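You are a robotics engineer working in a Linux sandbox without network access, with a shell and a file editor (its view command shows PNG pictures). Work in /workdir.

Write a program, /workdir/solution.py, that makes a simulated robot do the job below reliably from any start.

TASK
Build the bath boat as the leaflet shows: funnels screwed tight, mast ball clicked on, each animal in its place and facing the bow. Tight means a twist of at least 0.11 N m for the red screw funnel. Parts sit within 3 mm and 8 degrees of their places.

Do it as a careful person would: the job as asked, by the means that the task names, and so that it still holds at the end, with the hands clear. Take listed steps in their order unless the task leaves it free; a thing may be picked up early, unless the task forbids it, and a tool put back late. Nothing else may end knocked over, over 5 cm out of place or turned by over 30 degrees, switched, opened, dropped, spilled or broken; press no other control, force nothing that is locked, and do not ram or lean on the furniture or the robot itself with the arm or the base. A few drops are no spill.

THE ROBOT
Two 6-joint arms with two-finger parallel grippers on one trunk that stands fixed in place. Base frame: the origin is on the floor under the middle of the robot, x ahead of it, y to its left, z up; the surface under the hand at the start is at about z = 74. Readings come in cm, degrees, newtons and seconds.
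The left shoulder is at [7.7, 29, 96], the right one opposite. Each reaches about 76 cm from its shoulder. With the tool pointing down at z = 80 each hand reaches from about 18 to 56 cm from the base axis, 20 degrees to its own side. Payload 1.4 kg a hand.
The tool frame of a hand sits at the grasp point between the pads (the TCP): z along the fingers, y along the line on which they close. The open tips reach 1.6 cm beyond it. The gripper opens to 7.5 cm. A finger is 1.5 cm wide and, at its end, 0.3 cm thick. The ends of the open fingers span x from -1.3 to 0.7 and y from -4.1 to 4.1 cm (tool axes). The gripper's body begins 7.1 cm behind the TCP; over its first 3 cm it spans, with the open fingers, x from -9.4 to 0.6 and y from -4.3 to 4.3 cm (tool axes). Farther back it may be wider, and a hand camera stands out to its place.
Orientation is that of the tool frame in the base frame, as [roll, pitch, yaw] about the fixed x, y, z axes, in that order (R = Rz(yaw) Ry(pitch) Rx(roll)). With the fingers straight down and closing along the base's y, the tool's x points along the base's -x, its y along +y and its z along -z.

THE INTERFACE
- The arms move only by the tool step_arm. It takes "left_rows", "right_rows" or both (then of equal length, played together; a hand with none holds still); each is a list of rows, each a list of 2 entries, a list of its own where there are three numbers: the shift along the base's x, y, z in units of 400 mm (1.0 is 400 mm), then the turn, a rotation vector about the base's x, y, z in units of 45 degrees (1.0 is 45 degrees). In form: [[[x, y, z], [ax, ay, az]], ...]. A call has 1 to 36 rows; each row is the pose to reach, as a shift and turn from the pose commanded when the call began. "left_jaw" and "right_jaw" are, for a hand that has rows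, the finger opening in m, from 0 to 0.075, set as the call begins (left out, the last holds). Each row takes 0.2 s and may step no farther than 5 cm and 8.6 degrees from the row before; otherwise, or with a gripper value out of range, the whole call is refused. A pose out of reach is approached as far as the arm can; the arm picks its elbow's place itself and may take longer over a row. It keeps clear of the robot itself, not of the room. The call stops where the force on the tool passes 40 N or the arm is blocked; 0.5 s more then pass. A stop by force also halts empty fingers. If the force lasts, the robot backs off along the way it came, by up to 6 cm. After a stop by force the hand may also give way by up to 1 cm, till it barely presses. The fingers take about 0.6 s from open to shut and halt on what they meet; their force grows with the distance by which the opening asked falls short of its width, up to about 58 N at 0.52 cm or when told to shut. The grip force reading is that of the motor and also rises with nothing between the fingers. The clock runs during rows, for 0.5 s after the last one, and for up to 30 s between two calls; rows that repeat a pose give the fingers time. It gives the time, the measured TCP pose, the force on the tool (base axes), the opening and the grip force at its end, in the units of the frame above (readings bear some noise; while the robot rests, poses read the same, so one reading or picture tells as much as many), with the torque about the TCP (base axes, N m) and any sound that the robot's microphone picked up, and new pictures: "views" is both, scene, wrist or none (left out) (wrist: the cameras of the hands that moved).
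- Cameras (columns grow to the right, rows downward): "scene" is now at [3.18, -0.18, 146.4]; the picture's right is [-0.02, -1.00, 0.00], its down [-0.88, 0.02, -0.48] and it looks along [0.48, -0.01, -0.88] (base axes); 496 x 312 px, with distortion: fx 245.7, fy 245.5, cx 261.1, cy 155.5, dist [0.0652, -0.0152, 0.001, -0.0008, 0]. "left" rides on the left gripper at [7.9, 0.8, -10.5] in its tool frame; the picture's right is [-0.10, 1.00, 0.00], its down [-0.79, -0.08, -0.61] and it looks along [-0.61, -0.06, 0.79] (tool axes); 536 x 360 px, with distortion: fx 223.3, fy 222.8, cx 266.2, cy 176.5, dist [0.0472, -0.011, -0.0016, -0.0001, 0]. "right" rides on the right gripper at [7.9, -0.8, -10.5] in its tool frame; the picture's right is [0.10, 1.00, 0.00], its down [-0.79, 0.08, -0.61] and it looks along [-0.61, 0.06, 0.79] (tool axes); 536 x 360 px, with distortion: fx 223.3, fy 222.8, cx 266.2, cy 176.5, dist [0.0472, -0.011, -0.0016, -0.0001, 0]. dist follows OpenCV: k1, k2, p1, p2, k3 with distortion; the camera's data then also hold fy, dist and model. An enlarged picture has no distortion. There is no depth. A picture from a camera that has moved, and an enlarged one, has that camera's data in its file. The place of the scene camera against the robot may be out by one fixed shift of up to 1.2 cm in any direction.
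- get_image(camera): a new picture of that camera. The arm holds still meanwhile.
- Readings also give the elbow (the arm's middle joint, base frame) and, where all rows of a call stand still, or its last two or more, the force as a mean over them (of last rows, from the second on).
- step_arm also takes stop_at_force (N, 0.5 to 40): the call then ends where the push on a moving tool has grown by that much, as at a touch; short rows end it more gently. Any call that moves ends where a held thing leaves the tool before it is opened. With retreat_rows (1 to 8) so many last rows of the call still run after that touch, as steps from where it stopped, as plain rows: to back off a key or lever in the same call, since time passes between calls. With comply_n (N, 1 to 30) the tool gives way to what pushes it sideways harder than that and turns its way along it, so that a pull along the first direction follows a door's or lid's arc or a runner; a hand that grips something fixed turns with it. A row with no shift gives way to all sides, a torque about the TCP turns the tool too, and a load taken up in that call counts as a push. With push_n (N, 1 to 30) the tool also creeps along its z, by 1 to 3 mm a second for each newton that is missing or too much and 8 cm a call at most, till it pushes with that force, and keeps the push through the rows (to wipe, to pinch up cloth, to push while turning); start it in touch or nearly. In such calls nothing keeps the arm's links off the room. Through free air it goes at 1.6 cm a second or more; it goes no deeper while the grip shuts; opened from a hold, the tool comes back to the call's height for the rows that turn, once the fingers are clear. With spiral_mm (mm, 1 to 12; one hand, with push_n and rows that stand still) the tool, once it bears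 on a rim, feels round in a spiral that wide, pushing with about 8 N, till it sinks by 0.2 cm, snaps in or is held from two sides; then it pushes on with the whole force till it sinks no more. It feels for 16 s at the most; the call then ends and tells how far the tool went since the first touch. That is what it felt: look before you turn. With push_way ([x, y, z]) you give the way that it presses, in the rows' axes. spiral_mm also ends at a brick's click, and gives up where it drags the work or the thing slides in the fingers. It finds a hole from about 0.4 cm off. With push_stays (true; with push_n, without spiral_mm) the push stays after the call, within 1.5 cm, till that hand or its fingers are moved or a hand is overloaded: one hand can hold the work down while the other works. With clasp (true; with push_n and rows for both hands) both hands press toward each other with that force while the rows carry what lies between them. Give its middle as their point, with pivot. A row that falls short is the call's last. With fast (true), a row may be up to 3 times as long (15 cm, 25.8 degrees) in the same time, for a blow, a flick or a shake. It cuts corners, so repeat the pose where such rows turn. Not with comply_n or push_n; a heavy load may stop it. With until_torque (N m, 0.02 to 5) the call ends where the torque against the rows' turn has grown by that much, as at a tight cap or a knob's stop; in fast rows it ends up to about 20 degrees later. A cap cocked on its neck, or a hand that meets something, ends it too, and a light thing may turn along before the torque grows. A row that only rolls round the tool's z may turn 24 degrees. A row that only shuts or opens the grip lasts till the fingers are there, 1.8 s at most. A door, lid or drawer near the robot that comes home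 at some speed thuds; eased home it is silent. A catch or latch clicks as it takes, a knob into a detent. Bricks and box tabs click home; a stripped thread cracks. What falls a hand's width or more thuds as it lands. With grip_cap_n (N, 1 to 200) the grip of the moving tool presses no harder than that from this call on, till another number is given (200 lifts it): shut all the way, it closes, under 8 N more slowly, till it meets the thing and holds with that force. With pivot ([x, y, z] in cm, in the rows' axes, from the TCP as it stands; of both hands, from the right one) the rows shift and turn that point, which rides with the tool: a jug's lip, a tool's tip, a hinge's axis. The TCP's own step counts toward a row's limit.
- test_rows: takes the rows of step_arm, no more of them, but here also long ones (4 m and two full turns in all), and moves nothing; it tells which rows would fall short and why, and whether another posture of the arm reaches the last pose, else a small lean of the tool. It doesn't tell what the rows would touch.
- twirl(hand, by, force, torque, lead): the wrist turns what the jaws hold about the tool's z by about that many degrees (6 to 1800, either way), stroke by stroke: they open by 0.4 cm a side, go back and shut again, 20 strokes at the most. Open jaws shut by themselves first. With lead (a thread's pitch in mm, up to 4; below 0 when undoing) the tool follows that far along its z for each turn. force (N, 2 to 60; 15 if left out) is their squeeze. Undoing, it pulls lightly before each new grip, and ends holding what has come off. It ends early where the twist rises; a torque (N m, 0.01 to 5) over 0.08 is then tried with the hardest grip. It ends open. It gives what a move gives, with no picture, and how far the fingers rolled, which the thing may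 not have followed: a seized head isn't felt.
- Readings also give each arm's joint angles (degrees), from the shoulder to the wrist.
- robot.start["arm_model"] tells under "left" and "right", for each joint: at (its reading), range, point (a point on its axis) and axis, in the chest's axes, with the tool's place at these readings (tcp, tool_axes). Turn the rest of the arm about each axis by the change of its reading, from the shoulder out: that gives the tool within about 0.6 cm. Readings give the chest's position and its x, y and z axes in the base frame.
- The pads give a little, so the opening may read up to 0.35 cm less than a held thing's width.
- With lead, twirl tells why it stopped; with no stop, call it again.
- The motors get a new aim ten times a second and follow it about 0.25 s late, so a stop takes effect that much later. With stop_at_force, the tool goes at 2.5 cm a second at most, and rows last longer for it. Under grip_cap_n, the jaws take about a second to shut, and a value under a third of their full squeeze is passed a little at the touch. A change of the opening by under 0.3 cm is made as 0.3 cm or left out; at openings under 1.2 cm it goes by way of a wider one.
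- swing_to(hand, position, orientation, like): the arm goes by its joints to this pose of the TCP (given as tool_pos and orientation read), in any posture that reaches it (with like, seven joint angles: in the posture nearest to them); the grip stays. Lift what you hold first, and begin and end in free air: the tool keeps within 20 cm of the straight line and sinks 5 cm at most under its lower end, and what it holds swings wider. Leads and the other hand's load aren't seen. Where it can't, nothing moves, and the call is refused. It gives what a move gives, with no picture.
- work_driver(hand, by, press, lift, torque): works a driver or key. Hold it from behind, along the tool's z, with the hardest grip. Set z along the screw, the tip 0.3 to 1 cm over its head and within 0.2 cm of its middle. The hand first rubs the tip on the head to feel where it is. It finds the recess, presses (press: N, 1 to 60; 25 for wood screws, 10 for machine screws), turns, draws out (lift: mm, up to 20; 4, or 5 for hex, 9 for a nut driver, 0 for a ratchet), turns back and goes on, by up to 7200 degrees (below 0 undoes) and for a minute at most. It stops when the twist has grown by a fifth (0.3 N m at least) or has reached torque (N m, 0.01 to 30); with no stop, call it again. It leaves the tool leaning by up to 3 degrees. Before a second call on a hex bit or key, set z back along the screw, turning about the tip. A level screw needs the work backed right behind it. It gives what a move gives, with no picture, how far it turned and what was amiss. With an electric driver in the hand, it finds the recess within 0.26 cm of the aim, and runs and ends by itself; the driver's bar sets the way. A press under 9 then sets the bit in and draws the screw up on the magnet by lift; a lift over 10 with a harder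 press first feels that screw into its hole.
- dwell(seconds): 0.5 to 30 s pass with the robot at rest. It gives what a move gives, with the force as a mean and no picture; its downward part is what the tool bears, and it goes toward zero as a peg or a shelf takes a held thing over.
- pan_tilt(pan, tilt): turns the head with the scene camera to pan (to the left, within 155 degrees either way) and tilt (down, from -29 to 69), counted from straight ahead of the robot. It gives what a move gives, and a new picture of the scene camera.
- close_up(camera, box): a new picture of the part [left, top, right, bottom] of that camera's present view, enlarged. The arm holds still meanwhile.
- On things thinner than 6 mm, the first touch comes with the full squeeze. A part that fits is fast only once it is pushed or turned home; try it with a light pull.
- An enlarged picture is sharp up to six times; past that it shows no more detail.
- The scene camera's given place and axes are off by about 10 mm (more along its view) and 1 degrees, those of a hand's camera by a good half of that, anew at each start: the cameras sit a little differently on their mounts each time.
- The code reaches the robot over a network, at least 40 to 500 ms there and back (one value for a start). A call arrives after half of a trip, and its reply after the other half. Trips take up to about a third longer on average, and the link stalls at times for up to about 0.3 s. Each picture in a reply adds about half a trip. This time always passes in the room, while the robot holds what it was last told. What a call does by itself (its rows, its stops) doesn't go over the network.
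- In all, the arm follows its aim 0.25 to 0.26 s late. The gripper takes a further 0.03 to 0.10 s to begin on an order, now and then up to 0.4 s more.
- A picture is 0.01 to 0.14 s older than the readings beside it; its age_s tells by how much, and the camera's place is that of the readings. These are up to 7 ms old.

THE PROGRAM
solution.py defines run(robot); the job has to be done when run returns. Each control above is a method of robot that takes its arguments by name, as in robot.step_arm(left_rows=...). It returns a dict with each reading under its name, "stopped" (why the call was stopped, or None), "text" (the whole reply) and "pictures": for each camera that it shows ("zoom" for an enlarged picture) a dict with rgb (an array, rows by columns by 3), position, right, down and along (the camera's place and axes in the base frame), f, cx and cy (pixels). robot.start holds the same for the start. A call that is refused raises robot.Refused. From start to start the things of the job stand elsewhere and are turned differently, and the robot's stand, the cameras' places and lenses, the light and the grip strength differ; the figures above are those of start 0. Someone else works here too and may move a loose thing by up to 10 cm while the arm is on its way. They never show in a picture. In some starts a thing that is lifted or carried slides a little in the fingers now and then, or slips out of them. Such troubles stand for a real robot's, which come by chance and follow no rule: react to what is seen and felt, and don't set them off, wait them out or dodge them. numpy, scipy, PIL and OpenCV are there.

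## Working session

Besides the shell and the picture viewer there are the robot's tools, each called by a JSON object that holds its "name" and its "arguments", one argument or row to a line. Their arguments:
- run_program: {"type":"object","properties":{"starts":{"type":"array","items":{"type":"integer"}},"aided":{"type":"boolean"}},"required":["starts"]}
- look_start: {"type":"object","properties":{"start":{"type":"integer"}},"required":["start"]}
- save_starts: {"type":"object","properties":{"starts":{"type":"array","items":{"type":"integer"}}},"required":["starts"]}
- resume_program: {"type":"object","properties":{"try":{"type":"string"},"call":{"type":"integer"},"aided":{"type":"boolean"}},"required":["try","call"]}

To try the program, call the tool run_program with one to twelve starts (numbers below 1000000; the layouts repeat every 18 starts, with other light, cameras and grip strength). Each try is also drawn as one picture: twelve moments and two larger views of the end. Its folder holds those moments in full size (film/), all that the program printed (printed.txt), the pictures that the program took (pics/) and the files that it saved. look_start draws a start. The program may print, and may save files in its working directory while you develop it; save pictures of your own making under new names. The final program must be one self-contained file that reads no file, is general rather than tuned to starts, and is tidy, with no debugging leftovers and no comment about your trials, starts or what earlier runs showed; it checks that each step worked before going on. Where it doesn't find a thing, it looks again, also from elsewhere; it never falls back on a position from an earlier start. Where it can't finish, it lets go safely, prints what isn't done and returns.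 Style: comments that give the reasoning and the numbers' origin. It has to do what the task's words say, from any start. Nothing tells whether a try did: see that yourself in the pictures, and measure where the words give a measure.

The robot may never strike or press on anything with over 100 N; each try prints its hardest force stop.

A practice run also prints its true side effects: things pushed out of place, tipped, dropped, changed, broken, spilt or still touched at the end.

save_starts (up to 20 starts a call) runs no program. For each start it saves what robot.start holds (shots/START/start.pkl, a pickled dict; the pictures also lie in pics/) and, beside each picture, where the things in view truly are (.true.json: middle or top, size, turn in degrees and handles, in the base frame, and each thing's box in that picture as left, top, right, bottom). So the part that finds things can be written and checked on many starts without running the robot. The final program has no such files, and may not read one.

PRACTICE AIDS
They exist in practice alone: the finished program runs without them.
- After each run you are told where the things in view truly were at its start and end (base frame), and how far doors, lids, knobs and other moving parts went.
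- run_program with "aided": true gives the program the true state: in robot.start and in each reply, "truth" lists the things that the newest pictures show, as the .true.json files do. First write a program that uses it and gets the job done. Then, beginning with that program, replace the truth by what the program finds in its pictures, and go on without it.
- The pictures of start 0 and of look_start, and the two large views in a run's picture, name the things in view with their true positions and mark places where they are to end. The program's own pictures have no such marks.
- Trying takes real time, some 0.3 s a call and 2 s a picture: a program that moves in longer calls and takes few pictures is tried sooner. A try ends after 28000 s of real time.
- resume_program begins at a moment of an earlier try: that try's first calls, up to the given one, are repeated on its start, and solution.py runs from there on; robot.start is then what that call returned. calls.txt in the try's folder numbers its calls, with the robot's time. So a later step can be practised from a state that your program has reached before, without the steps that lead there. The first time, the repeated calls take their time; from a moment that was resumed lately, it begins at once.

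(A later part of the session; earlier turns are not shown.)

```bash
cd /workdir; cat src/70_handling.py
```

```text
# --------------------------------------------------------------------------
# Picking and placing
# --------------------------------------------------------------------------

PITCH = 0.2          # of the funnels' thread (cm), from how far they sink with each turn
THREAD = 1.2         # and its length
TIGHT = 0.2          # N m: nearly twice what is asked, since the twist is read only roughly
ROLL_FRICTION = 0.08  # what the wrist's torque reads while it turns freely


def hand_over(part, seat, height, aside=(0, 0), yaw=0):
    """The hand's pose with the part that it holds that far over its seat."""
    if seat.support is None:
        return raised(seat.T, height) @ inverse(part.local)
    return seat.T @ upright(*aside, height, yaw) @ inverse(part.local)


class Handler(Seeker):
    def over(self, part, hand):
        """By how much the hand must rise for its fingertips to be level with the part's top."""
        return max(part.points()[:, 2].max() - apply(hand, (0, 0, 1.6))[2], 0) + 0.3

    def grasp(self, part, later):
        """Shuts on the part with the arm and the grip that suit what comes later.
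        Gives the arm, and the hand's pose in the part's axes."""
        kind = part.kind
        for attempt in range(4):
            cost, arm, turn, k = self.best_grip(part, later)
            if cost == np.inf:
                raise Trouble(f'the {part.name} is out of reach')
            planned = part.T @ kind.turns[turn] @ kind.approaches[k]
            self.make_way(arm)
            self.go(arm, lifted(arm, arm.posture(planned), min(self.over(part, planned), 7) + 2.5))
            arm.set_jaws(kind.widths[k] + 2 * SPARE)
            arm.stroke(arm.modelled(arm.target))
            self.refind(arm, part)
            goal = part.T @ kind.turns[turn] @ kind.approaches[k]
            change = difference(goal, planned)
            if (length(change[:3]) < 1.5 and length(change[3:]) < 0.25 * (1 + attempt)
                    and self.pick_costs(arm, part, part.T)[turn, k] < np.inf):
                break
            if self.best_grip(part, {arm: later[arm]})[0] < cost + 2:
                later = {arm: later[arm]}
        else:
            raise Trouble(f"the {part.name} doesn't keep still")
        self.come_down(arm, part, goal)
        miss = inverse(goal) @ arm.hand.T
        arm.set_jaws(0, 6, grip_cap_n=kind.squeeze)
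        trace('grip', part, arm, cost, 'tilt', 180 - lean_of(goal), 'miss', miss[:3, 3], 'width', kind.widths[k], arm.opening,
              np.degrees(arm.q).round())
        if arm.opening < 0.6 * kind.widths[k] - 0.1:
            arm.set_jaws(kind.widths[k] + 2 * SPARE)
            arm.shunned.append(arm.q)
            raise Trouble(f'the fingers missed the {part.name}')
        # The pads centre the part between them and square it up; the rest of the miss stays.
        stays = pose(miss[:3, 3] * (1, 0, 1), rotation(rotation_vector(miss[:3, :3]) * (0, 1, 0)))
        return arm, kind.grips[k] @ stays

    def come_down(self, arm, part, goal):
        """With the elbow nearly straight a stroke may miss by millimetres; the next one allows for
        that, and more timidly once it has overshot. Fingers that stay too high would shut on the
        part's shoulder and squirt it away."""
        q, aim, gain, miss = arm.posture(goal), goal, 0.6, np.zeros(3)
        arm.stroke(arm.modelled(lifted(arm, q, self.over(part, goal) + 0.5)))
        arm.slide(arm.modelled(lifted(arm, q, 0.6)))
        for slack in (0, 0, 0, 0.05, 0.1, 0.15, 0.2):
            arm.stroke(aim, free=False)
            last, miss = miss, (goal - arm.hand.T)[:3, 3]
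            trace('come down', part, miss)
            blocked = length(miss) > 0.75 and length(miss - last) < 0.15
            if blocked or (length(miss) < 0.3 + slack and miss[2] > -0.2 - slack):
                break
            gain *= 0.55 if miss @ last < 0 else 1
            aim = shifted(aim, np.clip(gain * miss, -0.3, 0.3))
        arm.settle()
        if length(miss) > (0.75 if part.kind.radius > 10 else 0.5):
            arm.shunned.append(q)
            raise Trouble(f"the fingers don't get round the {part.name}")

    def leave(self, arm, part):
        arm.slide(arm.modelled(lifted(arm, arm.target, min(self.over(part, arm.hand.T), 7) + 1.5)))

    def hold(self, arm, part, grip):
        part.parent, part.local, arm.held = arm.hand, inverse(grip), part
        arm.free_bias, arm.load_width, arm.taken_at, arm.fumbles = arm.bias.copy(), arm.opening, arm.q, 0
        arm.load_doubt, arm.load_support = grip_doubt(part, (0.15, 0.06, 0.15), (1.5, 2, 3)), 0.0

    def pick(self, part, later):
        arm, grip = self.grasp(part, later)
        self.hold(arm, part, grip)
        arm.slide(arm.modelled(lifted(arm, arm.target, 3)))
        self.check_load(arm)
        return arm

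    def let_go(self, arm, seat):
        """Opens just enough, and leaves straight upward."""
        part, arm.bias = arm.held, arm.free_bias
        arm.settle()
        arm.set_jaws(arm.opening + 0.2 + 2 * RELEASE)
        part.attach(seat.support)
        part.local = raised(part.local, -max(misfit(part, seat)[0][2], 0) if seat.fall else 0)
        arm.held = None
        self.leave(arm, part)

    def tow_plan(self):
        """A better site to which the boat can slide freely, one of the parts that the posts
        run through as a handle, and what that handle's grips cost on the way."""
        hull, start = self.hull, self.hull.local
        handles = [part for part in self.parts if part.done and part.name in ('hull', 'deck', 'cabin', 'roof')]
        for site in self.building_sites()[:150:3]:
            way = np.array([between(start, site, share) for share in np.linspace(0, 1, 30)])
            room = self.standing_room(hull, way)[0]
            if awkwardness(site) < awkwardness(start) - 0.5 and room.min() > min(room[0], 1) - 0.2:
                later = {handle: dict.fromkeys(self.free_arms(), 0) for handle in handles}
                for hull.local, handle, arm in itertools.product(way[14::15], handles, self.free_arms()):
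                    later[handle][arm] += self.pick_costs(arm, handle, handle.T)
                hull.local = start
                costs = {handle: self.best_grip(handle, later[handle])[0] for handle in handles}
                handle = min(costs, key=costs.get)
                if costs[handle] < np.inf:
                    return site, handle, later[handle]

    def tow(self, site, handle, later):
        hull = self.hull
        arm, _ = self.grasp(handle, later)
        start, hold = hull.local, inverse(hull.local) @ arm.hand.T
        self.site, self.boat_moved = site, True
        try:
            arm.follow([arm.posture(between(start, site, share) @ hold) for share in np.linspace(0, 1, 36)[1:]])
        finally:
            hull.local = levelled(arm.hand.T @ inverse(hold))
            arm.settle()
            arm.set_jaws(arm.opening + 2 * SPARE)
        trace('tow', handle, arm, start, site, hull.local)
        self.leave(arm, handle)

    def trim(self, pennant):
        """Under the ball the pennant can't be lifted any more. The fingers turn it
        by closing on its flag where that ought to be, 20 degrees at a time."""
        seat, opening = self.seat(pennant), 4.0

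        def pinches():
            turn = misfit(pennant, seat)[2]
            return seat.T @ upright(0, 0, 0, turn - np.clip(turn, -20, 20)) @ np.array(
                [row[0] for row in grips((-2.9, 0, 2.3), 0, (0, 180), (0.6,))])

        costs = [posture_costs(arm, pinches(), opening, self.obstacles(arm, pennant), 0) for arm in self.arms]
        number, k = np.unravel_index(np.argmin(costs), np.shape(costs))
        arm = self.arms[number]
        if np.min(costs) == np.inf:
            raise Trouble("the pennant's flag is out of reach")
        self.make_way(arm)
        self.go(arm, lifted(arm, arm.posture(pinches()[k]), 4))
        arm.set_jaws(opening)
        arm.stroke(arm.modelled(arm.target))
        self.refind(arm, pennant)
        self.come_down(arm, pennant, pinches()[k])
        arm.set_jaws(0.25, 6)
        pennant.local = pennant.local @ upright(0, 0, 0, -np.clip(misfit(pennant, seat)[2], -20, 20))
        arm.set_jaws(opening)
        self.leave(arm, pennant)

    def draw_near(self, buoy):
        """A buoy that lies beyond a grip's reach is drawn closer with the shut fingertips, which
        bear on its near side with 3 N."""

        def choice(arms):
            costs = np.array([self.hook_costs(arm, buoy) for arm in arms])
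            if costs.min() == np.inf:
                raise Trouble('the buoy is out of reach')
            number, *k = np.unravel_index(costs.argmin(), costs.shape)
            return arms[number], tuple(k)

        arm, k = choice(self.free_arms())
        self.make_way(arm)
        self.go(arm, lifted(arm, arm.posture(hooks(buoy, 0)[k]), 3.5))
        arm.set_jaws(5)
        arm.stroke(arm.modelled(arm.target))
        self.refind(arm, buoy)
        _, k = choice([arm])
        way = [hooks(buoy, drawn)[k] for drawn in np.linspace(0, DRAW, 21)]
        arm.set_jaws(0, 6, grip_cap_n=10)
        self.come_down(arm, buoy, way[0])
        arm.bear([1, 2, 3])
        arm.follow([arm.posture(T) for T in way[1:]], force=3)
        buoy.local = shifted(buoy.local, (way[-1] - way[0])[:3, 3])
        trace('drawn', buoy, arm, k, buoy.T)
        self.leave(arm, buoy)

    def place(self, arm, seat):
        part = arm.held
        costs = self.place_costs(arm, part, seat).ravel()
        if costs.min() == np.inf:
            raise Trouble(f"the {part.name} can't be put in place as it is held")
        part.local = part.local @ inverse(part.kind.turns[costs.argmin()])   # a turn that leaves it as it is
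        goal = functools.partial(hand_over, part, seat)
        self.make_way(arm)
        if seat.support is not None:
            self.check_boat()
        self.go(arm, lifted(arm, arm.posture(goal(seat.entry + 1)), 2))
        arm.stroke(goal(seat.entry + 1), tip=apply(part.T, seat.point))
        if seat.support is not None or part.kind.rests:
            self.watch(arm, seat, goal)
        if seat.support is None:
            self.check_load(arm)
            arm.stroke(goal(0.7))
            arm.slide(goal(-0.3), 0.3)
        else:
            part.support, part.home = seat.support, seat.local
            self.hover(arm, seat, goal)
            {'funnel': self.screw, 'ball': self.click}.get(part.name, self.insert)(arm, seat, goal)
        self.finish(arm, seat)

    def watch(self, arm, seat, goal):
        """Has the other hand look on while this one puts its part in and leaves again."""
        ends = [arm.posture(goal(0, yaw=-angle)) for angle in range(0, SWEEP * (arm.held.name == 'funnel') + 1, 30)]
        self.post_observer(arm, arm.held, apply(raised(seat.T, seat.entry), seat.point),
                           ends[:1] + [lifted(arm, q, max(9, seat.entry + 3)) for q in ends])

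    def finish(self, arm, seat):
        part = arm.held
        self.let_go(arm, seat)
        if part.done:   # felt to be tight, or heard to click
            part.local = part.home
        else:
            self.confirm(arm, part, seat)
        if self.observer is not None:
            self.park(self.observer)

    def hover(self, arm, seat, goal):
        """Brings the held part to rest just over its seat."""
        for attempt in range(4):
            shift, lean, turn = self.measure(arm, seat)
            if attempt and length(shift[:2]) < 0.15 and lean < 2 and abs(turn) < 2:
                break
            if self.place_costs(arm, arm.held, seat).ravel()[0] == np.inf and (lean > 6 or abs(turn) > 6):
                raise Trouble(f'the {arm.held.name} has shifted too far in the fingers')
            arm.stroke(goal(seat.entry + 0.7), tip=apply(arm.held.T, seat.point))

    def enter(self, arm, seat, goal, entered):
        """Comes down, with 2 or 3 N at most, till the part has entered. A miss leaves it resting
        on the rim, where it is measured to aim better. Gives the aim that worked."""
        part, aside, depth = arm.held, np.zeros(2), 0.6
        for attempt in range(12):
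            # The cameras may be half a millimetre out, so later tries feel round their aim.
            probe = 0.03 * math.sqrt(max(attempt - 2, 0)) * np.array([math.cos(2.4 * attempt), math.sin(2.4 * attempt)])
            arm.stroke(goal(seat.entry - depth, aside + probe), free=False, tip=apply(part.T, seat.point))
            trace('try', part, attempt, *misfit(part, seat), 'entry', seat.entry, 'aside', aside, probe)
            shift = self.measure(arm, seat)[0]
            if entered(shift):
                return aside + probe
            aside -= np.clip(0.3 * (shift[:2] - probe), -0.1, 0.1)
            if length(shift[:2]) < 0.12 and shift[2] < seat.entry - 0.06:   # past the rim, but the hand stays high
                depth = min(depth + 0.15, 1.0)
        arm.fumbles += 1
        arm.shunned.append(arm.q)
        raise Trouble(f"the {part.name} doesn't find its place")

    def insert(self, arm, seat, goal):
        def entered(shift):
            return shift[2] < seat.entry - 0.28 and length(shift[:2]) < 0.4

        def down(shift):
            return shift[2] < seat.fall + (0.5 if arm.held.name == 'buoy' else 0.2)   # a buoy slips down by itself

        for attempt in range(4):
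            if not entered(misfit(arm.held, seat)[0]):
                aside = self.enter(arm, seat, goal, entered)
                if not (seat.fall and down(misfit(arm.held, seat)[0])):
                    arm.slide(goal(seat.fall or -0.4, aside), 0.4)
            else:   # it binds on the way, so it is drawn back a little and set straight
                arm.stroke(goal(seat.fall - 0.2 - 0.2 * attempt), free=False)
            trace('down', arm.held, *misfit(arm.held, seat))
            if down(misfit(arm.held, seat)[0]) or down(self.measure(arm, seat)[0]):
                return
        raise Trouble(f"the {arm.held.name} doesn't go down")

    def click(self, arm, seat, goal):
        """Presses the ball on, harder and harder till it is heard to take."""
        self.enter(arm, seat, goal, lambda shift: shift[2] < seat.entry - 0.4 and length(shift[:2]) < 0.2)
        arm.settle()
        arm.set_jaws(0, 3, grip_cap_n=FULL_SQUEEZE)
        for force in range(4, 33, 4):
            reply = arm.bear([force - 2, force, force])
            trace('press', force, *misfit(arm.held, seat), np.degrees(arm.q - arm.target).round(1))
            heard = 'snap' in reply['text'] or 'click' in reply['text']
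            if heard:
                break
        arm.bear(np.linspace(force, 0, 5))
        arm.held.done = heard or self.measure(arm, seat)[0][2] < 0.15
        if not arm.held.done:
            arm.fumbles += 1
            raise Trouble("the ball doesn't click on")

    def screw(self, arm, seat, goal):
        rests = []

        def centred(shift):
            """The post's tip centres the funnel. Where the cameras are a millimetre out, that
            shows in two tries that end at the same place."""
            rests.append(shift[:2])
            steady = len(rests) > 1 and length(rests[-1] - rests[-2]) < 0.06
            return length(shift[:2]) < (0.16 if steady else 0.08)

        self.enter(arm, seat, goal, centred)
        self.run_down(arm, seat, goal, THREAD)

    def screw_further(self, funnel):
        """Takes a funnel anew that was let go on its thread."""
        seat = Seat(funnel.support, funnel.home)

        def set_on_post():
            funnel.local = raised(seat.local, np.clip(misfit(funnel, seat)[0][2], 0, THREAD))
            return misfit(funnel, seat)[0][2]

        set_on_post()
        arm, _ = self.grasp(funnel, {arm: self.place_costs(arm, funnel, seat) for arm in self.free_arms()})
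        height = set_on_post()
        self.hold(arm, funnel, inverse(funnel.T) @ arm.hand.T)
        goal = functools.partial(hand_over, funnel, seat)
        self.watch(arm, seat, goal)
        self.run_down(arm, seat, goal, height)
        self.finish(arm, seat)

    def run_down(self, arm, seat, goal, height):
        """Turns the funnel down in half turns of the hand, then tightens it. Once it is on the
        thread it counts as part of the boat: if the hand rose with it, the boat would come along."""
        part, drifts = arm.held, {looker: looker.drift for looker in self.lookers(arm)}

        def turn(angles, **options):
            """Gives whether the hand got there."""
            try:
                arm.follow([arm.posture(goal(height + PITCH * angle / 360, yaw=angle)) for angle in angles], **options)
            except Stopped:
                return False
            return True

        def tighten():
            """The boat would turn along at 0.13 N m; 10 N from above hold it for three times that."""
            arm.bear([3, 6, 10])
            twists = [0, 0]
            for angle in range(-3, -90, -3):
                if min(twists[-2:]) > TIGHT or not turn([angle + 1.5, angle], force=10):
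                    break
                twists.append(arm.twist - ROLL_FRICTION)
                trace('tighten', angle, arm.twist, np.degrees(arm.q - arm.target).round(1))
            arm.settle()
            arm.bear([6, 3, 0])
            return min(twists[-2:]) > TIGHT

        home, misgivings = False, 0
        for _ in range(18):   # twelve half turns are needed
            yaw = yaw_of(arm.hand.T)
            if home and height < 0.25:
                part.slack = not tighten()
                if not part.slack:
                    return
                misgivings += 1
            else:   # slowly near the end, since the stop comes a quarter of a second late
                home = not turn(np.linspace(0, -SWEEP, 24 if height > 0.3 else 46)[1:], force=1.5, until_torque=0.06)
            part.done = part.slack = True
            angle = wrapped(yaw_of(arm.hand.T) - yaw + 90) - 90
            height = max(height + PITCH * angle / 360, 0)
            seen, support = self.funnel_height(arm, seat, height, drifts)
            trace('turn', angle, 'twist', arm.twist, 'height', height, seen, support, 'opening', arm.opening)
            if support > 0.55:
                height = seen
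            misgivings += (support <= 0.55) + (abs(arm.opening - arm.load_width) > 0.3)
            if misgivings >= 3:
                break
            arm.settle()
            arm.set_jaws(arm.load_width + 2 * SPARE)
            turn(np.linspace(angle, 0, 24))
            with contextlib.suppress(Stopped):
                arm.stroke(goal(height))
            arm.settle()
            arm.set_jaws(0, 6, grip_cap_n=40 if home else 12)
        raise Trouble("a funnel doesn't get tight")
```

```bash
cd /workdir; cat src/80_job.py src/90_run.py; cat tools/t66.py
```

```text
# --------------------------------------------------------------------------
# The job
# --------------------------------------------------------------------------

# The leaflet's steps.
ORDER = ['hull', 'wheel', 'ballast', 'deck', 'cabin', 'roof', 'funnel', 'funnel', 'mast', 'buoy', 'buoy',
         'pennant', 'ball', 'giraffe body', 'lion body', 'fox body', 'giraffe head', 'lion head', 'fox head']
PATIENCE = 8   # troubles in one step


class Builder(Handler):
    def to_do(self):
        names = ORDER.copy()
        for part in self.parts:
            if part.done and not part.slack:
                names.remove(part.name)
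        return names

    def build(self):
        """Takes the steps in their order, and repeats each till it has worked."""
        self.set_up()
        troubles, shaken, finished = collections.Counter(), not all(part.known for part in self.parts), False
        while not finished:
            left = len(self.to_do())
            try:
                if shaken:
                    self.recover()
                shaken = False
                trace('=====', len(ORDER) + 1 - len(self.to_do()), (self.to_do() + ['end'])[0])
                if self.hull.done and troubles[left] < 4:
                    self.bring_boat_back()
                if self.to_do():
                    self.take_step(self.to_do()[0])
                else:
                    finished = self.check_work()
            except SETBACKS as trouble:
                trace('TROUBLE', trouble)
                troubles[left] += 1
                if troubles[left] > PATIENCE:
                    raise Failure(trouble)
                shaken = True

    def take_step(self, name):
        if name == 'hull':
            self.bring_hull()
        else:
            for arm in self.arms:
                if arm.held is not None and arm.held.name != name:
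                    self.put_down(arm, self.seat(self.deck) if arm.held is self.deck else None)
            self.install(name)
        for arm in self.arms:
            arm.shunned.clear()

    def bring_hull(self):
        """The deck lies where the boat is best built. The right hand holds it aside, in a grip
        with which it can be put down elsewhere, while the left one brings the hull there."""
        hull, deck, right = self.hull, self.deck, self.arms[1]
        sites = self.building_sites()
        if not len(sites):
            raise Trouble('there is no room to build the boat')
        self.site = sites[0]
        if right.held is None:
            first, start = {right: self.pick_costs(right, deck, deck.T).min(0)}, hull.local
            hull.local = self.site
            later = self.later_costs(deck, self.stopover(deck, self.seat(deck), first)[1] or self.seat(deck), [right])
            hull.local = start
            self.pick(deck, later)
        edge = min(apply(T, hull.kind.points)[:, 1].min() for T in (hull.T, self.site))
        aside = lifted(right, right.target, TABLE + 17 - right.hand.T[2, 3])
        while apply(right.modelled(aside) @ deck.local, deck.kind.points)[:, 1].max() > edge - 6:
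            aside[0] -= 0.03
        self.go(right, aside)
        self.move(hull, Seat(None, self.site))
        hull.done = True

    def bring_boat_back(self):
        """If someone has pushed it to the table's edge, or to where it is hard to reach."""
        plan = awkwardness(self.hull.T) > awkwardness(self.site) + 0.7 and self.tow_plan()
        if plan:
            self.tow(*plan)
            self.recover()

    def install(self, name):
        for part in self.parts:
            if part.slack:
                return self.screw_further(part)
        if len(self.free_arms()) == 2:
            self.check_table()
        parts = [part for part in self.parts if part.name == name and not part.done and part.known]
        if not parts:
            raise Trouble(f"the {name} isn't to be seen")
        part = min(parts, key=lambda part: (part.parent is None, part.T[0, 3]))
        seat = self.seat(part)
        if self.holder(part) is None and seated(part, seat) and name != 'funnel':   # it has dropped into place
            part.attach(seat.support)
            part.support, part.home = seat.support, seat.local
        else:
            self.move(part, seat)
        part.done = True

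    def move(self, part, seat):
        """From wherever the part stands to the seat, by way of a stopover if no one grip suits both."""
        for _ in range(5):
            arm = self.holder(part)
            if arm is None:
                self.get_at(part)
                later = self.later_costs(part, seat, self.free_arms())
                cost = self.best_grip(part, later)[0]
                detour, stop = self.stopover(part, seat) if cost > 8 else (np.inf, None)
                arm = self.pick(part, self.later_costs(part, stop, later) if detour + 5 < cost else later)
            cost = self.place_costs(arm, part, seat).min() + 6 * arm.fumbles ** 2
            detour, stop = self.stopover(part, seat) if cost > 9 else (np.inf, None)
            if cost == detour == np.inf:
                if part is not self.deck:   # where that was taken, the hull stands now
                    self.put_back(arm)
                raise Trouble(f"the {part.name} can't be put anywhere as it is held")
            if cost < detour + 5:
                return self.place(arm, seat)
            trace('stopover', part, stop.T, cost, detour)
            self.place(arm, stop)
        raise Trouble(f'no grip brings the {part.name} to its place')

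    def get_at(self, part):
        """Sees to it that there is a grip on the part."""
        arms = self.free_arms()
        if self.make_room(part, lambda: self.best_grip(part, dict.fromkeys(arms, 0))[0]):
            return
        if part.name == 'buoy' and self.make_room(part, lambda: min(self.hook_costs(arm, part).min() for arm in arms)):
            return self.draw_near(part)
        part.doubt()
        raise Trouble(f'the {part.name} is out of reach')

    def make_room(self, part, cost):
        """Puts neighbours of the part elsewhere till the cost is finite. Gives whether it is."""

        def cost_without(others):
            for other in others:
                other.known = False
            result = cost()
            for other in others:
                other.known = True
            return result

        near = [other for other in self.parts if other.known and other.parent is None and not other.done
                and other is not part and length((other.T - part.T)[:3, 3]) < 16]
        while cost() == np.inf:
            if cost_without(near) == np.inf:
                return False
            other = min(near, key=lambda other: (cost_without([other]), length((other.T - part.T)[:3, 3])))
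            near.remove(other)
            stop = self.stopover(other, None)[1]
            trace('make room', other, stop and stop.T)
            if stop is not None:
                self.put_down(self.pick(other, self.later_costs(other, stop, self.free_arms())))
        return True

    def put_down(self, arm, seat=None):
        """Wherever there is room, so that it can be taken again for the seat."""
        self.make_way(arm)
        self.check_load(arm)
        stop = self.stopover(arm.held, seat)[1]
        if stop is not None:
            self.place(arm, stop)

    def check_work(self):
        """The pennant and the heads are loose, and a hand may have brushed them since they were
        put on. Gives whether all are as they should be; if so, the hands are clear."""
        for part in [part for part in self.parts if part.name == 'pennant' or part.name.endswith('head')]:
            seat = self.seat(part)
            arm = self.look_from_above(apply(part.T, (0, 0, part.kind.height)), self.arms)
            if arm is None:
                continue
            self.post_observer(arm, part, apply(part.T, part.kind.middle), [arm.q])
            guesses = [part.local] + [seat.local @ upright(0, 0, 0, yaw) for yaw in (15, -15, 35, -35, 60, -60)]
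            support = self.locate(arm, part, spread(0.2, 4), guesses)
            trace('check', part, *misfit(part, seat), support)
            if part.name == 'pennant':
                if support > 0.4 and abs(misfit(part, seat)[2]) > 4.5:
                    self.trim(part)
                    raise Trouble("the pennant doesn't point aft")
            elif support < 0.4 or not seated(part, seat):
                part.done = False
                if support < 0.4:
                    part.doubt()
                raise Trouble(f"the {part.name} isn't in its place")
        for arm in self.arms:
            self.park(arm)
        return True

    def put_back(self, arm):
        """Whatever the fingers still hold goes back to where it was taken, to be looked for anew."""
        part = arm.held
        if arm.opening > 0.6 * arm.load_width:
            self.go(arm, lifted(arm, arm.taken_at, 3))
            arm.slide(arm.modelled(arm.taken_at))
        part.attach(None)
        part.known, arm.held, arm.bias = False, None, arm.free_bias
        arm.set_jaws(arm.load_width + 2 * SPARE)
        arm.slide(arm.modelled(lifted(arm, arm.target, 3)))

    def recover(self):
        """Back off, see what the hands still hold, and look for whatever is lost."""
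        for arm in self.arms:
            part = arm.held
            if part is not None and part.done:
                self.let_go(arm, Seat(part.support, part.home))
            elif arm.cornered:
                arm.back_off()
            if arm.held is not None and (arm.opening < 0.6 * arm.load_width or not part.known):
                self.put_back(arm)
        lost = self.boat_moved or not all(part.known for part in self.parts)
        for arm in sorted(self.arms, key=lambda arm: (arm.held is not None, -arm.hand.T[2, 3])):
            if self.room(arm, self.columns(arm, other_arm=False)) < 1.5:
                arm.slide(arm.modelled(lifted(arm, arm.target, 3)))
            if lost or arm.held is None:
                self.park(arm)
        if lost:
            self.search()

    def give_up(self):
        """Puts down what the hands hold, and takes them out of the way."""
        for arm in self.arms:
            with contextlib.suppress(*SETBACKS):
                if arm.held is not None and arm.held.done:
                    self.let_go(arm, Seat(arm.held.support, arm.held.home))
                elif arm.held is not None and arm.held.known:
                    self.put_down(arm)
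            with contextlib.suppress(*SETBACKS):
                if arm.held is not None:
                    self.put_back(arm)
                self.park(arm)
def run(robot):
    builder = Builder(robot)
    try:
        builder.build()
        print('The boat is built.')
    except Failure as reason:
        builder.give_up()
        print(f"Stopped: {reason}. Not done: {', '.join(builder.to_do()) or 'the last check'}.")
# feasibility of standing up toppled parts
from lib import *
import lib
lib.trace=lambda *a:0
class R: pass
R.start=pickle.load(open(f'shots/0/start.pkl','rb')); B=Builder(R)
for a in B.arms: a.q=a.target=a.linkage.backward(hand_pose((22,46*a.sign,98),45*a.sign,15)); a.update_frames()
B.front=28; B.hull.local=upright(34,-3,74,-90); B.hull.known=B.hull.done=True
rnd=np.random.default_rng(1)
for name in sys.argv[1:]:
    p=next(p for p in B.parts if p.name==name.replace('_',' ')); p.known=True
    for rest in p.kind.rests:
        out=[]; t0=time.time()
        for _ in range(6):
            p.local=upright(rnd.uniform(43,55),rnd.uniform(-35,25),74,rnd.uniform(0,360))@rest
            c,stop=B.stopover(p,None); out.append('%.0f%s'%(c,'' if stop is None else '/l%.0f'%lean_of(stop.T)))
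        print(name,rest[2,:3].round(2),round(lean_of(rest)),*out,'%.0fs'%(time.time()-t0),flush=True)
    p.known=False
```

```bash
cd /workdir; cat src/65_watch.py src/67_search.py
```

```text
# --------------------------------------------------------------------------
# Measuring while working: the hand, what it holds and the boat against each other
# --------------------------------------------------------------------------

def grip_doubt(part, shift, turn):
    """Doubt of a held part's pose in the hand's axes: it turns about the pads. No camera can
    tell how the ball is turned, so that is taken to stay as it was picked up."""
    return about_point(spread(shift, 0.05 if part.name == 'ball' else turn), part.local[:3, 3] - (0, 0, 1))


def spun(wheel, angles):
    """The wheel's pose after each of these turns about its axle."""
    return [wheel @ pose(AXLE, about('y', angle)) @ pose(-AXLE) for angle in angles]


def misfit(part, seat):
    """How far the part is from its seat: the shift of its entering point in the seat's axes,
    its lean and its turn."""
    T = inverse(seat.T) @ part.T
    turn = 0.0 if part.kind.symmetry == ROUND else wrapped(yaw_of(T), part.kind.symmetry)
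    return apply(T, seat.point) - seat.point, lean_of(T), turn


def seated(part, seat):
    """Within the task's 3 mm and 8 degrees, less what the cameras may be out. Once a part is
    down, its seat leaves it 2 mm of play at most, so sideways a rough check will do."""
    shift, lean, turn = misfit(part, seat)
    return abs(shift[2]) < 0.22 and length(shift[:2]) < 0.35 and lean < 6 and abs(turn) < 6


class Watcher(Planner):
    def make_way(self, arm):
        if self.other(arm).held is None:
            self.park(self.other(arm))

    def boat_points(self, target):
        """Points of the boat near the target, and the target itself."""
        points = np.vstack([target] + [part.points() for part in self.parts if part.done])
        return points[np.linalg.norm(points - target, axis=1) < (6 if self.deck.done else 12)]

    def post_observer(self, arm, part, target, postures):
        """One camera is unsure of distances and of a part's lean. So the free hand looks on
        from the side, clear of all the postures that the working arm is going to take."""
        other = self.other(arm)
        if other.held is None:
            columns = np.vstack([self.columns(other), arm_columns(arm, postures)])
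            _, q = self.viewpoint(other, target, (15, 45), [part.points(), self.boat_points(target)], columns,
                                  unit(target - arm.camera.T[:3, 3]))
            trace('observer', other, _, q if q is None else np.degrees(q).round())
            if q is not None:
                self.go(other, q)
                other.stroke(other.modelled(q))
                self.observer = other

    def lookers(self, arm):
        return [arm] + [self.observer] * (self.observer is not None)

    def hand_doubts(self, arm, slack=1):
        return {looker.hand: self.hand_doubt(looker, slack) for looker in self.lookers(arm)}

    def look(self, arm, points):
        """The whole picture and an enlargement of the points, from this hand and from its observer."""
        return [picture for looker in self.lookers(arm) for picture in (looker.eye.whole(), looker.eye.zoom(points, 1))]

    def fit(self, doubts, pictures, things, reaches):
        fit = Fit(doubts, [(pictures, things, self.scenery())], reaches, 160)
        for arm in self.arms:
            arm.keep_drift()
        return fit

    def check_table(self):
        """Someone else works here too: are the loose parts that the head sees still in their places?"""
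        blockers = [arm_spheres(arm, arm.q[None], arm.opening, arm.held) for arm in self.arms]
        middles = np.vstack([middles[0] for middles, _ in blockers]
                            + [np.linspace(*arm.linkage.joints(arm.q)[:2], 6) for arm in self.arms])
        radii = np.concatenate([radii for _, radii in blockers] + [[6] * 12]) + 1.5
        eye = self.head.frame.T[:3, 3]
        loose = [part for part in self.parts if part.known and part.parent is None and not part.done and np.all(
            np.linalg.norm(np.cross(middles - eye, unit(part.T[:3, 3] - eye)), axis=1) > radii + part.kind.girth)]
        for side in (1, -1):
            parts = [part for part in loose if side * part.T[1, 3] >= 0]
            picture = self.head.zoom(np.vstack([part.points() for part in parts]), 3) if parts else None
            for part in parts:
                share = colour_share(picture, part, self.scenery())
                trace('share', part, share, part.share)
                if share < 0.4 * part.share:
                    part.known = False
                part.share = share
        if not all(part.known for part in loose):
            raise Trouble('something has been moved')

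    def check_boat(self):
        """The same for the boat, before a hand carries something over it."""
        top = self.deck if self.deck.done else self.hull
        fit = self.fit({self.hull: on_table(0.3, 1)}, [self.head.zoom(top.points(), 2)], [top], (0.6, 0.3))
        support, count = fit.support(top)
        trace('boat', support, count, fit)
        fit.undo()
        if support < 0.45 and count > 60:
            self.boat_moved = True
            raise Trouble('the boat has been moved')

    def refind(self, arm, part):
        """With the hand over a loose part, see exactly where it is. Someone may have moved it."""
        others, expected = self.scenery(), part.local
        if part.parent is None:
            picture = arm.eye.zoom(part.points(), 2)
            doubts = {arm.hand: self.hand_doubt(arm, 1.5) + spread((0, 0, 0.15))}
            merit = recognise(picture, part, others, 1.8, 12 if part.kind.radius > 10 else 180, doubts)
            if merit < 0.6 and part.kind.rests:   # it may lie otherwise than it seemed from afar
                ground = pose((*apply(expected, part.kind.middle)[:2], apply(expected, part.kind.points)[:, 2].min()))
                merit = recognise(picture, part, others, 2.5, 180, doubts,
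                                  [part.local, ground] + [ground @ rest for rest in part.kind.rests])
            if part.name.endswith('body') and standing(part.T):
                square_up(picture, part, others)
            arm.keep_drift()
        else:
            merit = self.locate(arm, part, spread(0.2, 3))
        trace('refind', part, merit, difference(part.local, expected), lean_of(part.T))
        # Shifted along its length, the deck still shows half of its edges in their places. A part
        # that the search has found at the same place again is just hard to see from here.
        again = sum(length(part.T[:2, 3] - place) < 1.5 for place in part.kind.doubted)
        if merit < (0.6 if part is self.deck and not part.done else 0.35) * 0.8 ** min(again, 2):
            part.local = expected
            if part.done:
                self.boat_moved = True
            else:
                part.doubt()
            raise Trouble(f"the {part.name} isn't where it was")

    def see_load(self, arm, pictures, slack):
        """Follow the held part in the fingers. If it no longer fits, it may have slid, swung or
        turned. slack scales the doubt of the observer's pose."""
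        part, start = arm.held, arm.held.local
        observer = {looker.hand: self.hand_doubt(looker, slack) for looker in self.lookers(arm)[1:]}

        def attempt(guess, doubt, reaches):
            part.local = guess
            fit = Fit({part: doubt, **observer}, [(pictures, [part], self.scenery())], reaches, 160)
            result = *fit.support(part), part.local, doubt
            trace('attempt', part, result[0], difference(part.local, start), fit)
            fit.undo()
            return result

        best = attempt(start, arm.load_doubt + grip_doubt(part, 0.03, 0.7), (0.3, 0.12, 0.05))
        if best[1] < 25:   # hidden from this side, so nothing can be told
            return best[-1]
        if best[0] < max(0.9 * arm.load_support, 0.65):
            wide, record = grip_doubt(part, (0.4, 0.15, 0.4), (4, 12, 8)), best[0]
            guesses = [(0, 0, 0), (0.5, 0, 0)]
            guesses += [(0.2, swing, 0) for swing in (14, -14, 30, -30)] * (part.name != 'ball')
            guesses += [(0, 0, 22), (0, 0, -22)] * (part.kind.symmetry != ROUND)
            for number, (slide, swing, spin) in enumerate(guesses):
                if number > 3 and best[0] > 0.6:
                    break
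                guess = pose((0, 0, 1 + slide), about('y', swing)) @ pose((0, 0, -1)) @ start @ upright(0, 0, 0, spin)
                result = attempt(guess, wide, (0.7, 0.3, 0.12, 0.05))
                # A wrong pose may fit up to 0.15 better by chance; a true slip gains far more.
                score = result[0] - 0.05 - min(length(difference(result[2], start)[3:]), 0.13)
                if score > record and result[1] > best[1] / 2:
                    best, record = result, score
        arm.load_support, _, part.local, doubt = best
        trace('load', part, arm.load_support, difference(part.local, start))
        if arm.load_support < 0.3:
            part.local, part.known = start, False
            raise Trouble(f"the {part.name} isn't in the fingers")
        return doubt

    def check_load(self, arm):
        self.see_load(arm, self.look(arm, arm.held.points()), 1.5)

    def boat_doubts(self, things):
        """Takes these parts of the boat to be in their seats, and gives their doubts: the
        boat may have been nudged, and each part on it has a little play."""
        for part in things:
            part.local = levelled(part.local) if part is self.hull else part.home
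        return {part: on_table(0.4, 2) if part is self.hull else spread((0.04, 0.04, 0.02), (0.5, 0.5, 1.5))
                for part in things}

    def see_boat(self, arm, pictures, support):
        """Fits the hands and the boat to each other. A held part ties the two hands together.
        Gives the boat's parts that were used, and what doubt is left of all."""
        things = list(dict.fromkeys(support.lineage() + [self.deck] * self.deck.done))
        doubts = {**self.hand_doubts(arm, 2), **self.boat_doubts(things)}
        held, results = [part for part in self.parts if part.parent is arm.hand], []
        # A wide search may take a long edge for its neighbour, and a part that has slid misleads.
        for seen, reach in [(things + held, 0.8), (things, 0.3)] + [(things, 0.8)] * len(held):
            fit = Fit(doubts, [(pictures, seen, self.scenery())], (reach, 0.3), 160)
            shares, counts = np.transpose([fit.support(thing) for thing in things])
            results.append((shares @ counts / max(counts.sum(), 1), max(shares[counts > 40], default=1),
                            [frame.local for frame in doubts]))
            fit.undo()
            if results[-1][0] > 0.6:
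                break
        trace('see boat', [result[0] for result in results])
        _, clearest, places = max(results, key=lambda result: result[0])
        for frame, local in zip(doubts, places):
            frame.local = local
        for looker in self.lookers(arm):
            looker.keep_drift()
        if clearest < 0.35:
            self.boat_moved = True
            raise Trouble("the boat isn't where it was")
        return things, {frame: doubt / 4 for frame, doubt in doubts.items()}

    def measure(self, arm, seat):
        """The held part against its seat."""
        part = arm.held
        near = np.linalg.norm(part.kind.points - seat.point, axis=1) < 6
        pictures = self.look(arm, np.vstack([part.points()[near], apply(raised(seat.T, seat.entry), [seat.point])]))
        things, doubts = self.see_boat(arm, pictures, seat.support)
        grip, doubt = part.local, self.see_load(arm, pictures, 0.5)
        if length(difference(part.local, grip)[:3]) > 0.25:   # it has slipped, which has misled the first fit
            self.see_boat(arm, pictures, seat.support)
        fit = self.fit({part: doubt, **doubts}, pictures, [part] + things, (0.15, 0.06))
        arm.load_doubt = fit.doubt(part)
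        trace('measure', part, *misfit(part, seat), ['%.2f' % fit.support(thing)[0] for thing in [part] + things],
              'drift', *[looker.drift[:3] for looker in self.lookers(arm)], fit)
        return misfit(part, seat)

    def locate(self, arm, part, doubt, guesses=None):
        """A part on the boat, and the boat itself. Gives the share of its edges that were found."""
        pictures = self.look(arm, part.points())
        things, doubts = self.see_boat(arm, pictures, part.parent)
        best = (-1, None)
        for part.local in guesses or [part.local]:
            fit = self.fit({**doubts, part: doubt}, pictures, things + [part], (0.5, 0.2, 0.08))
            # Nothing sinks below its seat, so a fit that does has taken one edge for another.
            sunk = part.local[2, 3] < part.home[2, 3] - 0.2
            best = max(best, (fit.support(part)[0] * (0.7 if sunk else 1), part.local), key=lambda entry: entry[0])
            trace('locate', part, part.local, fit.support(part)[0], 'hull', fit.support(self.hull)[0], self.hull.T, fit)
            if best[0] > 0.7:
                break
        support, part.local = best
        return support

    def funnel_height(self, arm, seat, guess, drifts):
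        """How far the held funnel has still to go down its thread, and how well it was seen. The
        roof leads the fit, since the deck's many long edges are easily confused from here. Each
        look starts from the same drifts of the hands, or the errors of a dozen would add up."""
        part, grip = arm.held, arm.held.local
        roof = next(other for other in self.parts if other.name == 'roof')
        for looker, drift in drifts.items():
            looker.drift = drift
            looker.update_frames()
        part.parent, part.local = seat.support, raised(seat.local, guess)
        pictures, things = self.look(arm, part.points()), [self.hull, self.deck, roof]
        doubts = {**self.hand_doubts(arm, 2), **self.boat_doubts(things),
                  part: spread((0.03, 0.03, 0.06), (0.5, 0.5, 0.01))}
        try:
            self.fit(doubts, pictures, [roof, part], (0.8, 0.3))
            doubts = {frame: doubt / 4 for frame, doubt in doubts.items()}
            fit = self.fit(doubts, pictures, things + [part], (0.2, 0.08))
            trace('thread', misfit(part, seat)[0], ['%.2f' % fit.support(thing)[0] for thing in [part] + things], self.hull.T,
                  *[looker.drift[:3] for looker in drifts], fit)
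            return misfit(part, seat)[0][2], fit.support(part)[0]
        finally:
            part.parent, part.local = arm.hand, grip

    def confirm(self, arm, part, seat):
        """After letting go: is the part where it should be?"""
        if seat.support is None:
            part.local = shifted(settled(seat.T), (part.T - seat.T)[:3, 3] * (1, 1, 0))
            doubts = {part: on_table(0.5, 5), **self.hand_doubts(arm)}
            support = self.fit(doubts, self.look(arm, part.points()), [part], (0.5, 0.2, 0.08)).support(part)[0]
        elif part.name == 'wheel':   # it may have spun on its axle, which doesn't matter
            doubt = about_point(spread(0.2, (3, 8, 3)), -seat.point)
            support = self.locate(arm, part, doubt, spun(part.home, (0, 15, 30, -15)))
            part.local = pose(apply(part.local, seat.point) - seat.point, about('z', yaw_of(part.local)))
        else:
            support = self.locate(arm, part, spread(0.2, 3), [part.local, part.home, raised(part.home, seat.entry)])
        trace('confirm', part, *misfit(part, seat), support)
        if support < (0.4 if seat.support else 0.25):   # on the table it is measured anew anyway
            part.doubt()
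            raise Trouble(f"the {part.name} isn't where it was put")
        if seat.support is not None and not seated(part, seat):
            raise Trouble(f"the {part.name} isn't seated")
# --------------------------------------------------------------------------
# Finding what is lost: moved by someone, hidden, dropped or fallen over
# --------------------------------------------------------------------------

class Backdrop:
    """A grid over a picture, with how far off the known things are and how well they explain its colours."""

    def __init__(self, picture, scenery, step):
        grid = np.stack(np.meshgrid(*[np.arange(0.0, size, step) for size in picture.size]), -1)
        self.picture, self.step, self.rows = picture, step, len(grid)
        self.pixels, self.features = grid.reshape(-1, 2), colour_features(picture.colours(grid)).reshape(-1, 3)
        index, depth, paint, _ = cast(picture, scenery, self.pixels)
        self.depth = np.full(len(self.pixels), np.inf)
        np.minimum.at(self.depth, index, depth)
        expected = nearest_paint(len(self.pixels), index, depth, paint)
        self.explained = np.where(expected == PAINT['any'], 1, paint_match(self.features, expected))

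    def strays(self, part):
        """The middles of the largest patches that have the part's colours where nothing known has them."""
        match = np.max([paint_match(self.features, paint) for paint in part.kind.paints], 0)
        mask = ((match > 0.4) & (match > self.explained + 0.2)).reshape(self.rows, -1).astype(np.uint8)
        count, _, sizes, middles = cv2.connectedComponentsWithStats(
            cv2.morphologyEx(mask, cv2.MORPH_OPEN, np.ones((3, 3))))
        labels = sorted(range(1, count), key=lambda label: -sizes[label, -1])[:3]
        return [middles[label] * self.step for label in labels if sizes[label, -1] > 14]

    def gain(self, part):
        """By how much better the colours are explained with the part where it is now."""
        index, depth, paint, _ = cast(self.picture, [part], self.pixels)
        front = depth < self.depth[index] + 0.3
        paints = nearest_paint(len(self.pixels), index[front], depth[front], paint[front])
        seen = paints != PAINT['table']
        return np.sum(paint_match(self.features[seen], paints[seen]) - np.maximum(self.explained[seen], 0.3))


def stray_places(picture, part, scenery):
    """Where on the boat the part may lie: a patch is about a centimetre over the surface behind it."""
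    places = []
    for pixel in Backdrop(picture, scenery, 3).strays(part):
        depth = cast(picture, scenery, pixel[None])[1]
        ground = apply(picture.frame.T, picture.ray(pixel) * depth.min())[2] if len(depth) else TABLE
        places.append(np.append(picture.on_plane(pixel, ground + 1)[:2], ground))
    return places


def tumbled_poses(pictures, part, scenery, random):
    """Poses, turned any way, in which the part would cover the stray patches of two enlargements."""
    backdrops, middle = [Backdrop(picture, scenery, 8) for picture in pictures], part.kind.middle
    patches = [backdrop.strays(part)[:1] for backdrop in backdrops]
    if len(pictures) < 2 or not all(patches):
        return []
    # The point nearest to both lines of sight.
    sights = [unit(picture.frame.T[:3, :3] @ picture.ray(patch[0])) for picture, patch in zip(pictures, patches)]
    across = np.array([np.eye(3) - np.outer(sight, sight) for sight in sights])
    centre = np.linalg.solve(across.sum(0), sum(A @ picture.frame.T[:3, 3] for A, picture in zip(across, pictures)))

    def gain(T):
        part.local = T @ pose(-middle)
        return sum(backdrop.gain(part) for backdrop in backdrops)

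    poses = sorted((pose(centre, rotation(vector)) for vector in random.normal(0, 2, (500, 3))), key=gain)[-16:]
    for size in (1, 1, 0.7, 0.7, 0.4, 0.4):
        steps = size * random.normal(0, [0.3] * 3 + [0.2] * 3, (len(poses), 10, 6))
        poses = [max([T] + [nudged(T, step) for step in row], key=gain) for T, row in zip(poses, steps)]
    return [T @ pose(-middle) for T in sorted(poses, key=gain)[-10:]]


class Seeker(Watcher):
    def find_boat(self):
        """By the deck if that is on, since it hides the hull; the rest goes along."""
        top = self.deck if self.deck.done else self.hull
        probe = Part(top.name, top.kind)
        probe.local = top.T
        others = [thing for thing in self.scenery() if self.hull not in thing.lineage()]
        merit = recognise(self.head.zoom(top.points(), 13), probe, others, 12, 60)
        trace('find boat', merit, difference(probe.T, top.T))
        if merit < 0.3:
            raise Trouble("the boat isn't to be seen")
        self.hull.local, self.boat_moved = levelled(probe.T @ inverse(top.T) @ self.hull.T), False

    def look_from_above(self, place, arms):
        """Brings one of the hands' cameras over a place. Gives its arm, or None."""
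        ring = level(circle(2.5, *place[:2], 12), place[2] + 0.5)
        _, q, arm = min(((*self.viewpoint(arm, place, (40, 70), [ring], self.columns(arm, other_arm=False)), arm)
                         for arm in arms), key=lambda option: option[0])
        if q is None:
            return None
        self.make_way(arm)
        self.go(arm, q)
        arm.stroke(arm.modelled(q))
        return arm

    def inspect(self, part, place):
        """A close look for the part round a place on the table or on the boat, however it lies."""
        arm, last, kind = self.look_from_above(place, self.free_arms()), part.local, part.kind
        if arm is None:
            return False
        on_boat = place[2] > TABLE + 0.2
        starts = [pose(place) @ rest for rest in [np.eye(4)] + kind.rests]
        if part.home is not None:   # it may have dropped into its seat, or on to that seat's rim
            seat = self.seat(part)
            starts += [raised(seat.T, height) for height in (0, seat.entry)] * (length((seat.T[:3, 3] - place)[:2]) < 4)
        picture, scenery = arm.eye.zoom([place], kind.radius + 4), self.scenery()
        merit = recognise(picture, part, scenery, 3, 180, {arm.hand: self.hand_doubt(arm, 1.5)}, starts)
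        trace('inspect', part, place, merit, part.T)
        if on_boat or merit < 0.6:
            targets = [picture.on_plane(pixel, place[2] + 1.5) for pixel in Backdrop(picture, scenery, 8).strays(part)]
            if merit > 0.2:
                targets.append(apply(part.T, kind.middle))
            merit = self.see_leaning(arm, part, targets[0], on_boat) if targets else 0
        part.known = merit > 0.5
        if not part.known:
            part.local = last
        return part.known

    def see_leaning(self, arm, part, target, on_boat):
        """A part that has dropped may lean on something any way, which takes two views to tell.
        Gives the share of its edges that were found."""
        self.post_observer(arm, part, target, [arm.q])
        pictures = self.look(arm, target + (part.kind.radius + 2.5) * np.vstack([np.eye(3), -np.eye(3)]))
        things, doubts = self.see_boat(arm, pictures, self.hull) if on_boat else ([], self.hand_doubts(arm))

        def fitted(guess):
            part.local = guess
            free = about_point(spread(0.6, 15), -part.T[:3, :3] @ part.kind.middle)
            fit = Fit({part: free, **doubts}, [(pictures, [part] + things, self.scenery())],
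                      (1, 0.6, 0.3, 0.12, 0.06), 160)
            result = fit.support(part)[0], part.local
            trace('inspect2', part, result[0], part.T, part.T[2, :3], fit)
            fit.undo()
            return result

        guesses = [part.local] + tumbled_poses(pictures[1::2], part, self.scenery(), self.random)
        results = [fitted(guess) for guess in guesses]
        if part.name.endswith('head'):   # most of its outline is the same however it is rolled
            T = max(results, key=lambda result: result[0])[1]
            results += [fitted(T @ upright(0, 0, 0, roll)) for roll in range(45, 360, 45)]
        support, part.local = max(results, key=lambda result: result[0])
        if part.name == 'wheel':   # it is taken by whichever paddles are on top
            part.local = max(spun(part.local, range(0, 360, 60)), key=lambda T: T[2, 2])
        return support

    def outlooks(self):
        """The head's camera first, then the hands' over various parts of the table."""
        for arm in self.free_arms():
            self.park(arm)
        if self.boat_moved:
            self.find_boat()
        yield self.head
        for x, y in ((45, 8), (35, 35), (62, 22)):
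            for arm in self.free_arms():
                if self.look_from_above(np.array([x, y * arm.sign, TABLE]), [arm]):
                    yield arm.eye

    def search(self):
        """Looks till the places of all parts are known, or there is nowhere else to look from."""
        for eye in self.outlooks():
            plan = survey(eye, self.parts, self.arm_things())
            lost = [part for part in self.parts if not part.known and self.holder(part) is None]
            boat = eye.zoom(self.hull.points(), 5) if lost and self.hull.done else None
            scenery = self.scenery()
            places = {part: [np.append(spot[:2], TABLE) for spot, kinds in plan.spots(scenery, [part.kind]) if kinds]
                      + (stray_places(boat, part, scenery) if boat else []) for part in lost}
            for part in lost:
                trace('lost', part, part.T, places[part])
                for place in sorted(places[part], key=lambda place: length((place - part.T[:3, 3])[:2]))[:3]:
                    if self.inspect(part, place):
                        break
            if all(part.known for part in lost):
                return
```

```bash
cd /workdir; grep -n "def standing" -A4 src/*.py; grep -n "def slant_of" -A4 src/*.py; grep -n "def head_shape" -A32 src/25_shapes.py; cd tools; time python t66.py lion_head 2>&1 | tail -20
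```

```text
src/42_eyes.py:74:def standing(T):
src/42_eyes.py-75-    return lean_of(T) < 20
src/42_eyes.py-76-
src/42_eyes.py-77-
src/42_eyes.py-78-def recognise(picture, part, others, radius, turn=180, camera_doubts=None, starts=None):
--
src/60_planner.py:143:    def standing_room(self, part, poses, without=()):
src/60_planner.py-144-        """At each pose, the part's distance from the other things and its overhang at the table's front."""
src/60_planner.py-145-        points = part.kind.points[apply(poses[0], part.kind.points)[:, 2] < TABLE + 6]
src/60_planner.py-146-        points = (points @ poses[:, :3, :3].transpose(0, 2, 1) + poses[:, None, :3, 3]).astype(np.float32)
src/60_planner.py-147-        riders = [other for other in self.parts if part in other.lineage()]
src/10_geom.py:103:def slant_of(hands):
src/10_geom.py-104-    """Degrees by which the fingers are off straight down, for an array of poses."""
src/10_geom.py-105-    return np.degrees(np.arccos(np.clip(-hands[..., 2, 2], -1, 1)))
src/10_geom.py-106-
src/10_geom.py-107-
141:def head_shape(animal):
142-    fur = FUR[animal]
143-    s = Shape().lathe([(0.97, 0), (1.28, 0.34), (1.35, 0.48), (1.42, 1.16), (1.30, 1.88), (0.95, 2.32),
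144-                       (0.62, 2.57), (0, 2.70)], fur, creases=False)
145-    tip, snout, nose = {'fox': (0.24, 2.29, 2.40), 'giraffe': (0.51, 2.19, 2.20), 'lion': (0.51, 1.70, 1.69)}[animal]
146-    s.lathe([(0.64, 1.31), (tip, snout)], 'white', pose((0, 0, 0.98), FORWARD), 20, False)
147-    s.ball((nose, 0, 1.07), 0.21, 'black')
148-    for side in (1, -1):
149-        s.ball((1.1, side * 0.6, 1.8), 0.16, 'black')
150-        if animal == 'fox':
151-            s.loft([level(circle(0.49, 0, side * 0.76, 12), 2.00), level(circle(0.06, 0, side * 0.75, 12), 3.38)],
152-                   fur, creases=False)
153-        if animal == 'giraffe':
154-            s.ball((0, side * 1.16, 2.22), 0.29, fur).ball((0, side * 0.42, 3.26), 0.24, 'brown')
155-            s.prism(circle(0.14, 0, side * 0.41, 10), 2.5, 3.2, fur)
156-        if animal == 'lion':
157-            s.ball((0.10, side * 1.14, 2.25), 0.36, fur)
158-    if animal == 'lion':
159-        mane = circle(1, n=24) * np.tile([1.78, 1.52], 12)[:, None]
160-        s.prism(mane, -0.65, -0.05, 'brown', pose((0, 0, 1.80), about('x', -173) @ FORWARD))
161-    return s
162-
163-
164-# A finger in the tool's axes, from its root to its tip: z, x of its back and of its front
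165-# (camera) edge, y of its inner and of its outer face.
166-FINGER = np.array([(-6.45, -7.0, 0.65, 0.41, 2.30), (-3.95, -5.45, 0.62, 0.25, 1.86),
167-                   (-2.45, -4.05, 0.60, 0.15, 1.25), (-1.25, -2.95, 0.58, 0.08, 0.77),
168-                   (0.37, -1.55, 0.57, 0.00, 0.49), (1.45, -0.31, 0.54, 0.01, 0.31),
169-                   (1.60, -0.27, 0.50, 0.06, 0.16)])
170-
171-
172-def finger_shape(side):
173-    rings = [level((np.array([(front, inner), (front, outer), (back, min(outer, inner + 0.15)), (back, inner)])
Traceback (most recent call last):
  File "/workdir/tools/t66.py", line 6, in <module>
    R.start=pickle.load(open(f'shots/0/start.pkl','rb')); B=Builder(R)
                        ~~~~^^^^^^^^^^^^^^^^^^^^^^^^^^^
FileNotFoundError: [Errno 2] No such file or directory: 'shots/0/start.pkl'
real	0m0.491s
user	0m0.319s
sys	0m0.087s
```

```bash
cd /workdir; time python tools/t66.py lion_head fox_head giraffe_head 2>&1 | tail -40; cat src/x_top.py
```

```text
Still running in the background as job /tmp/bash_jobs.1000/78557842bde4 (pid 17629).
```

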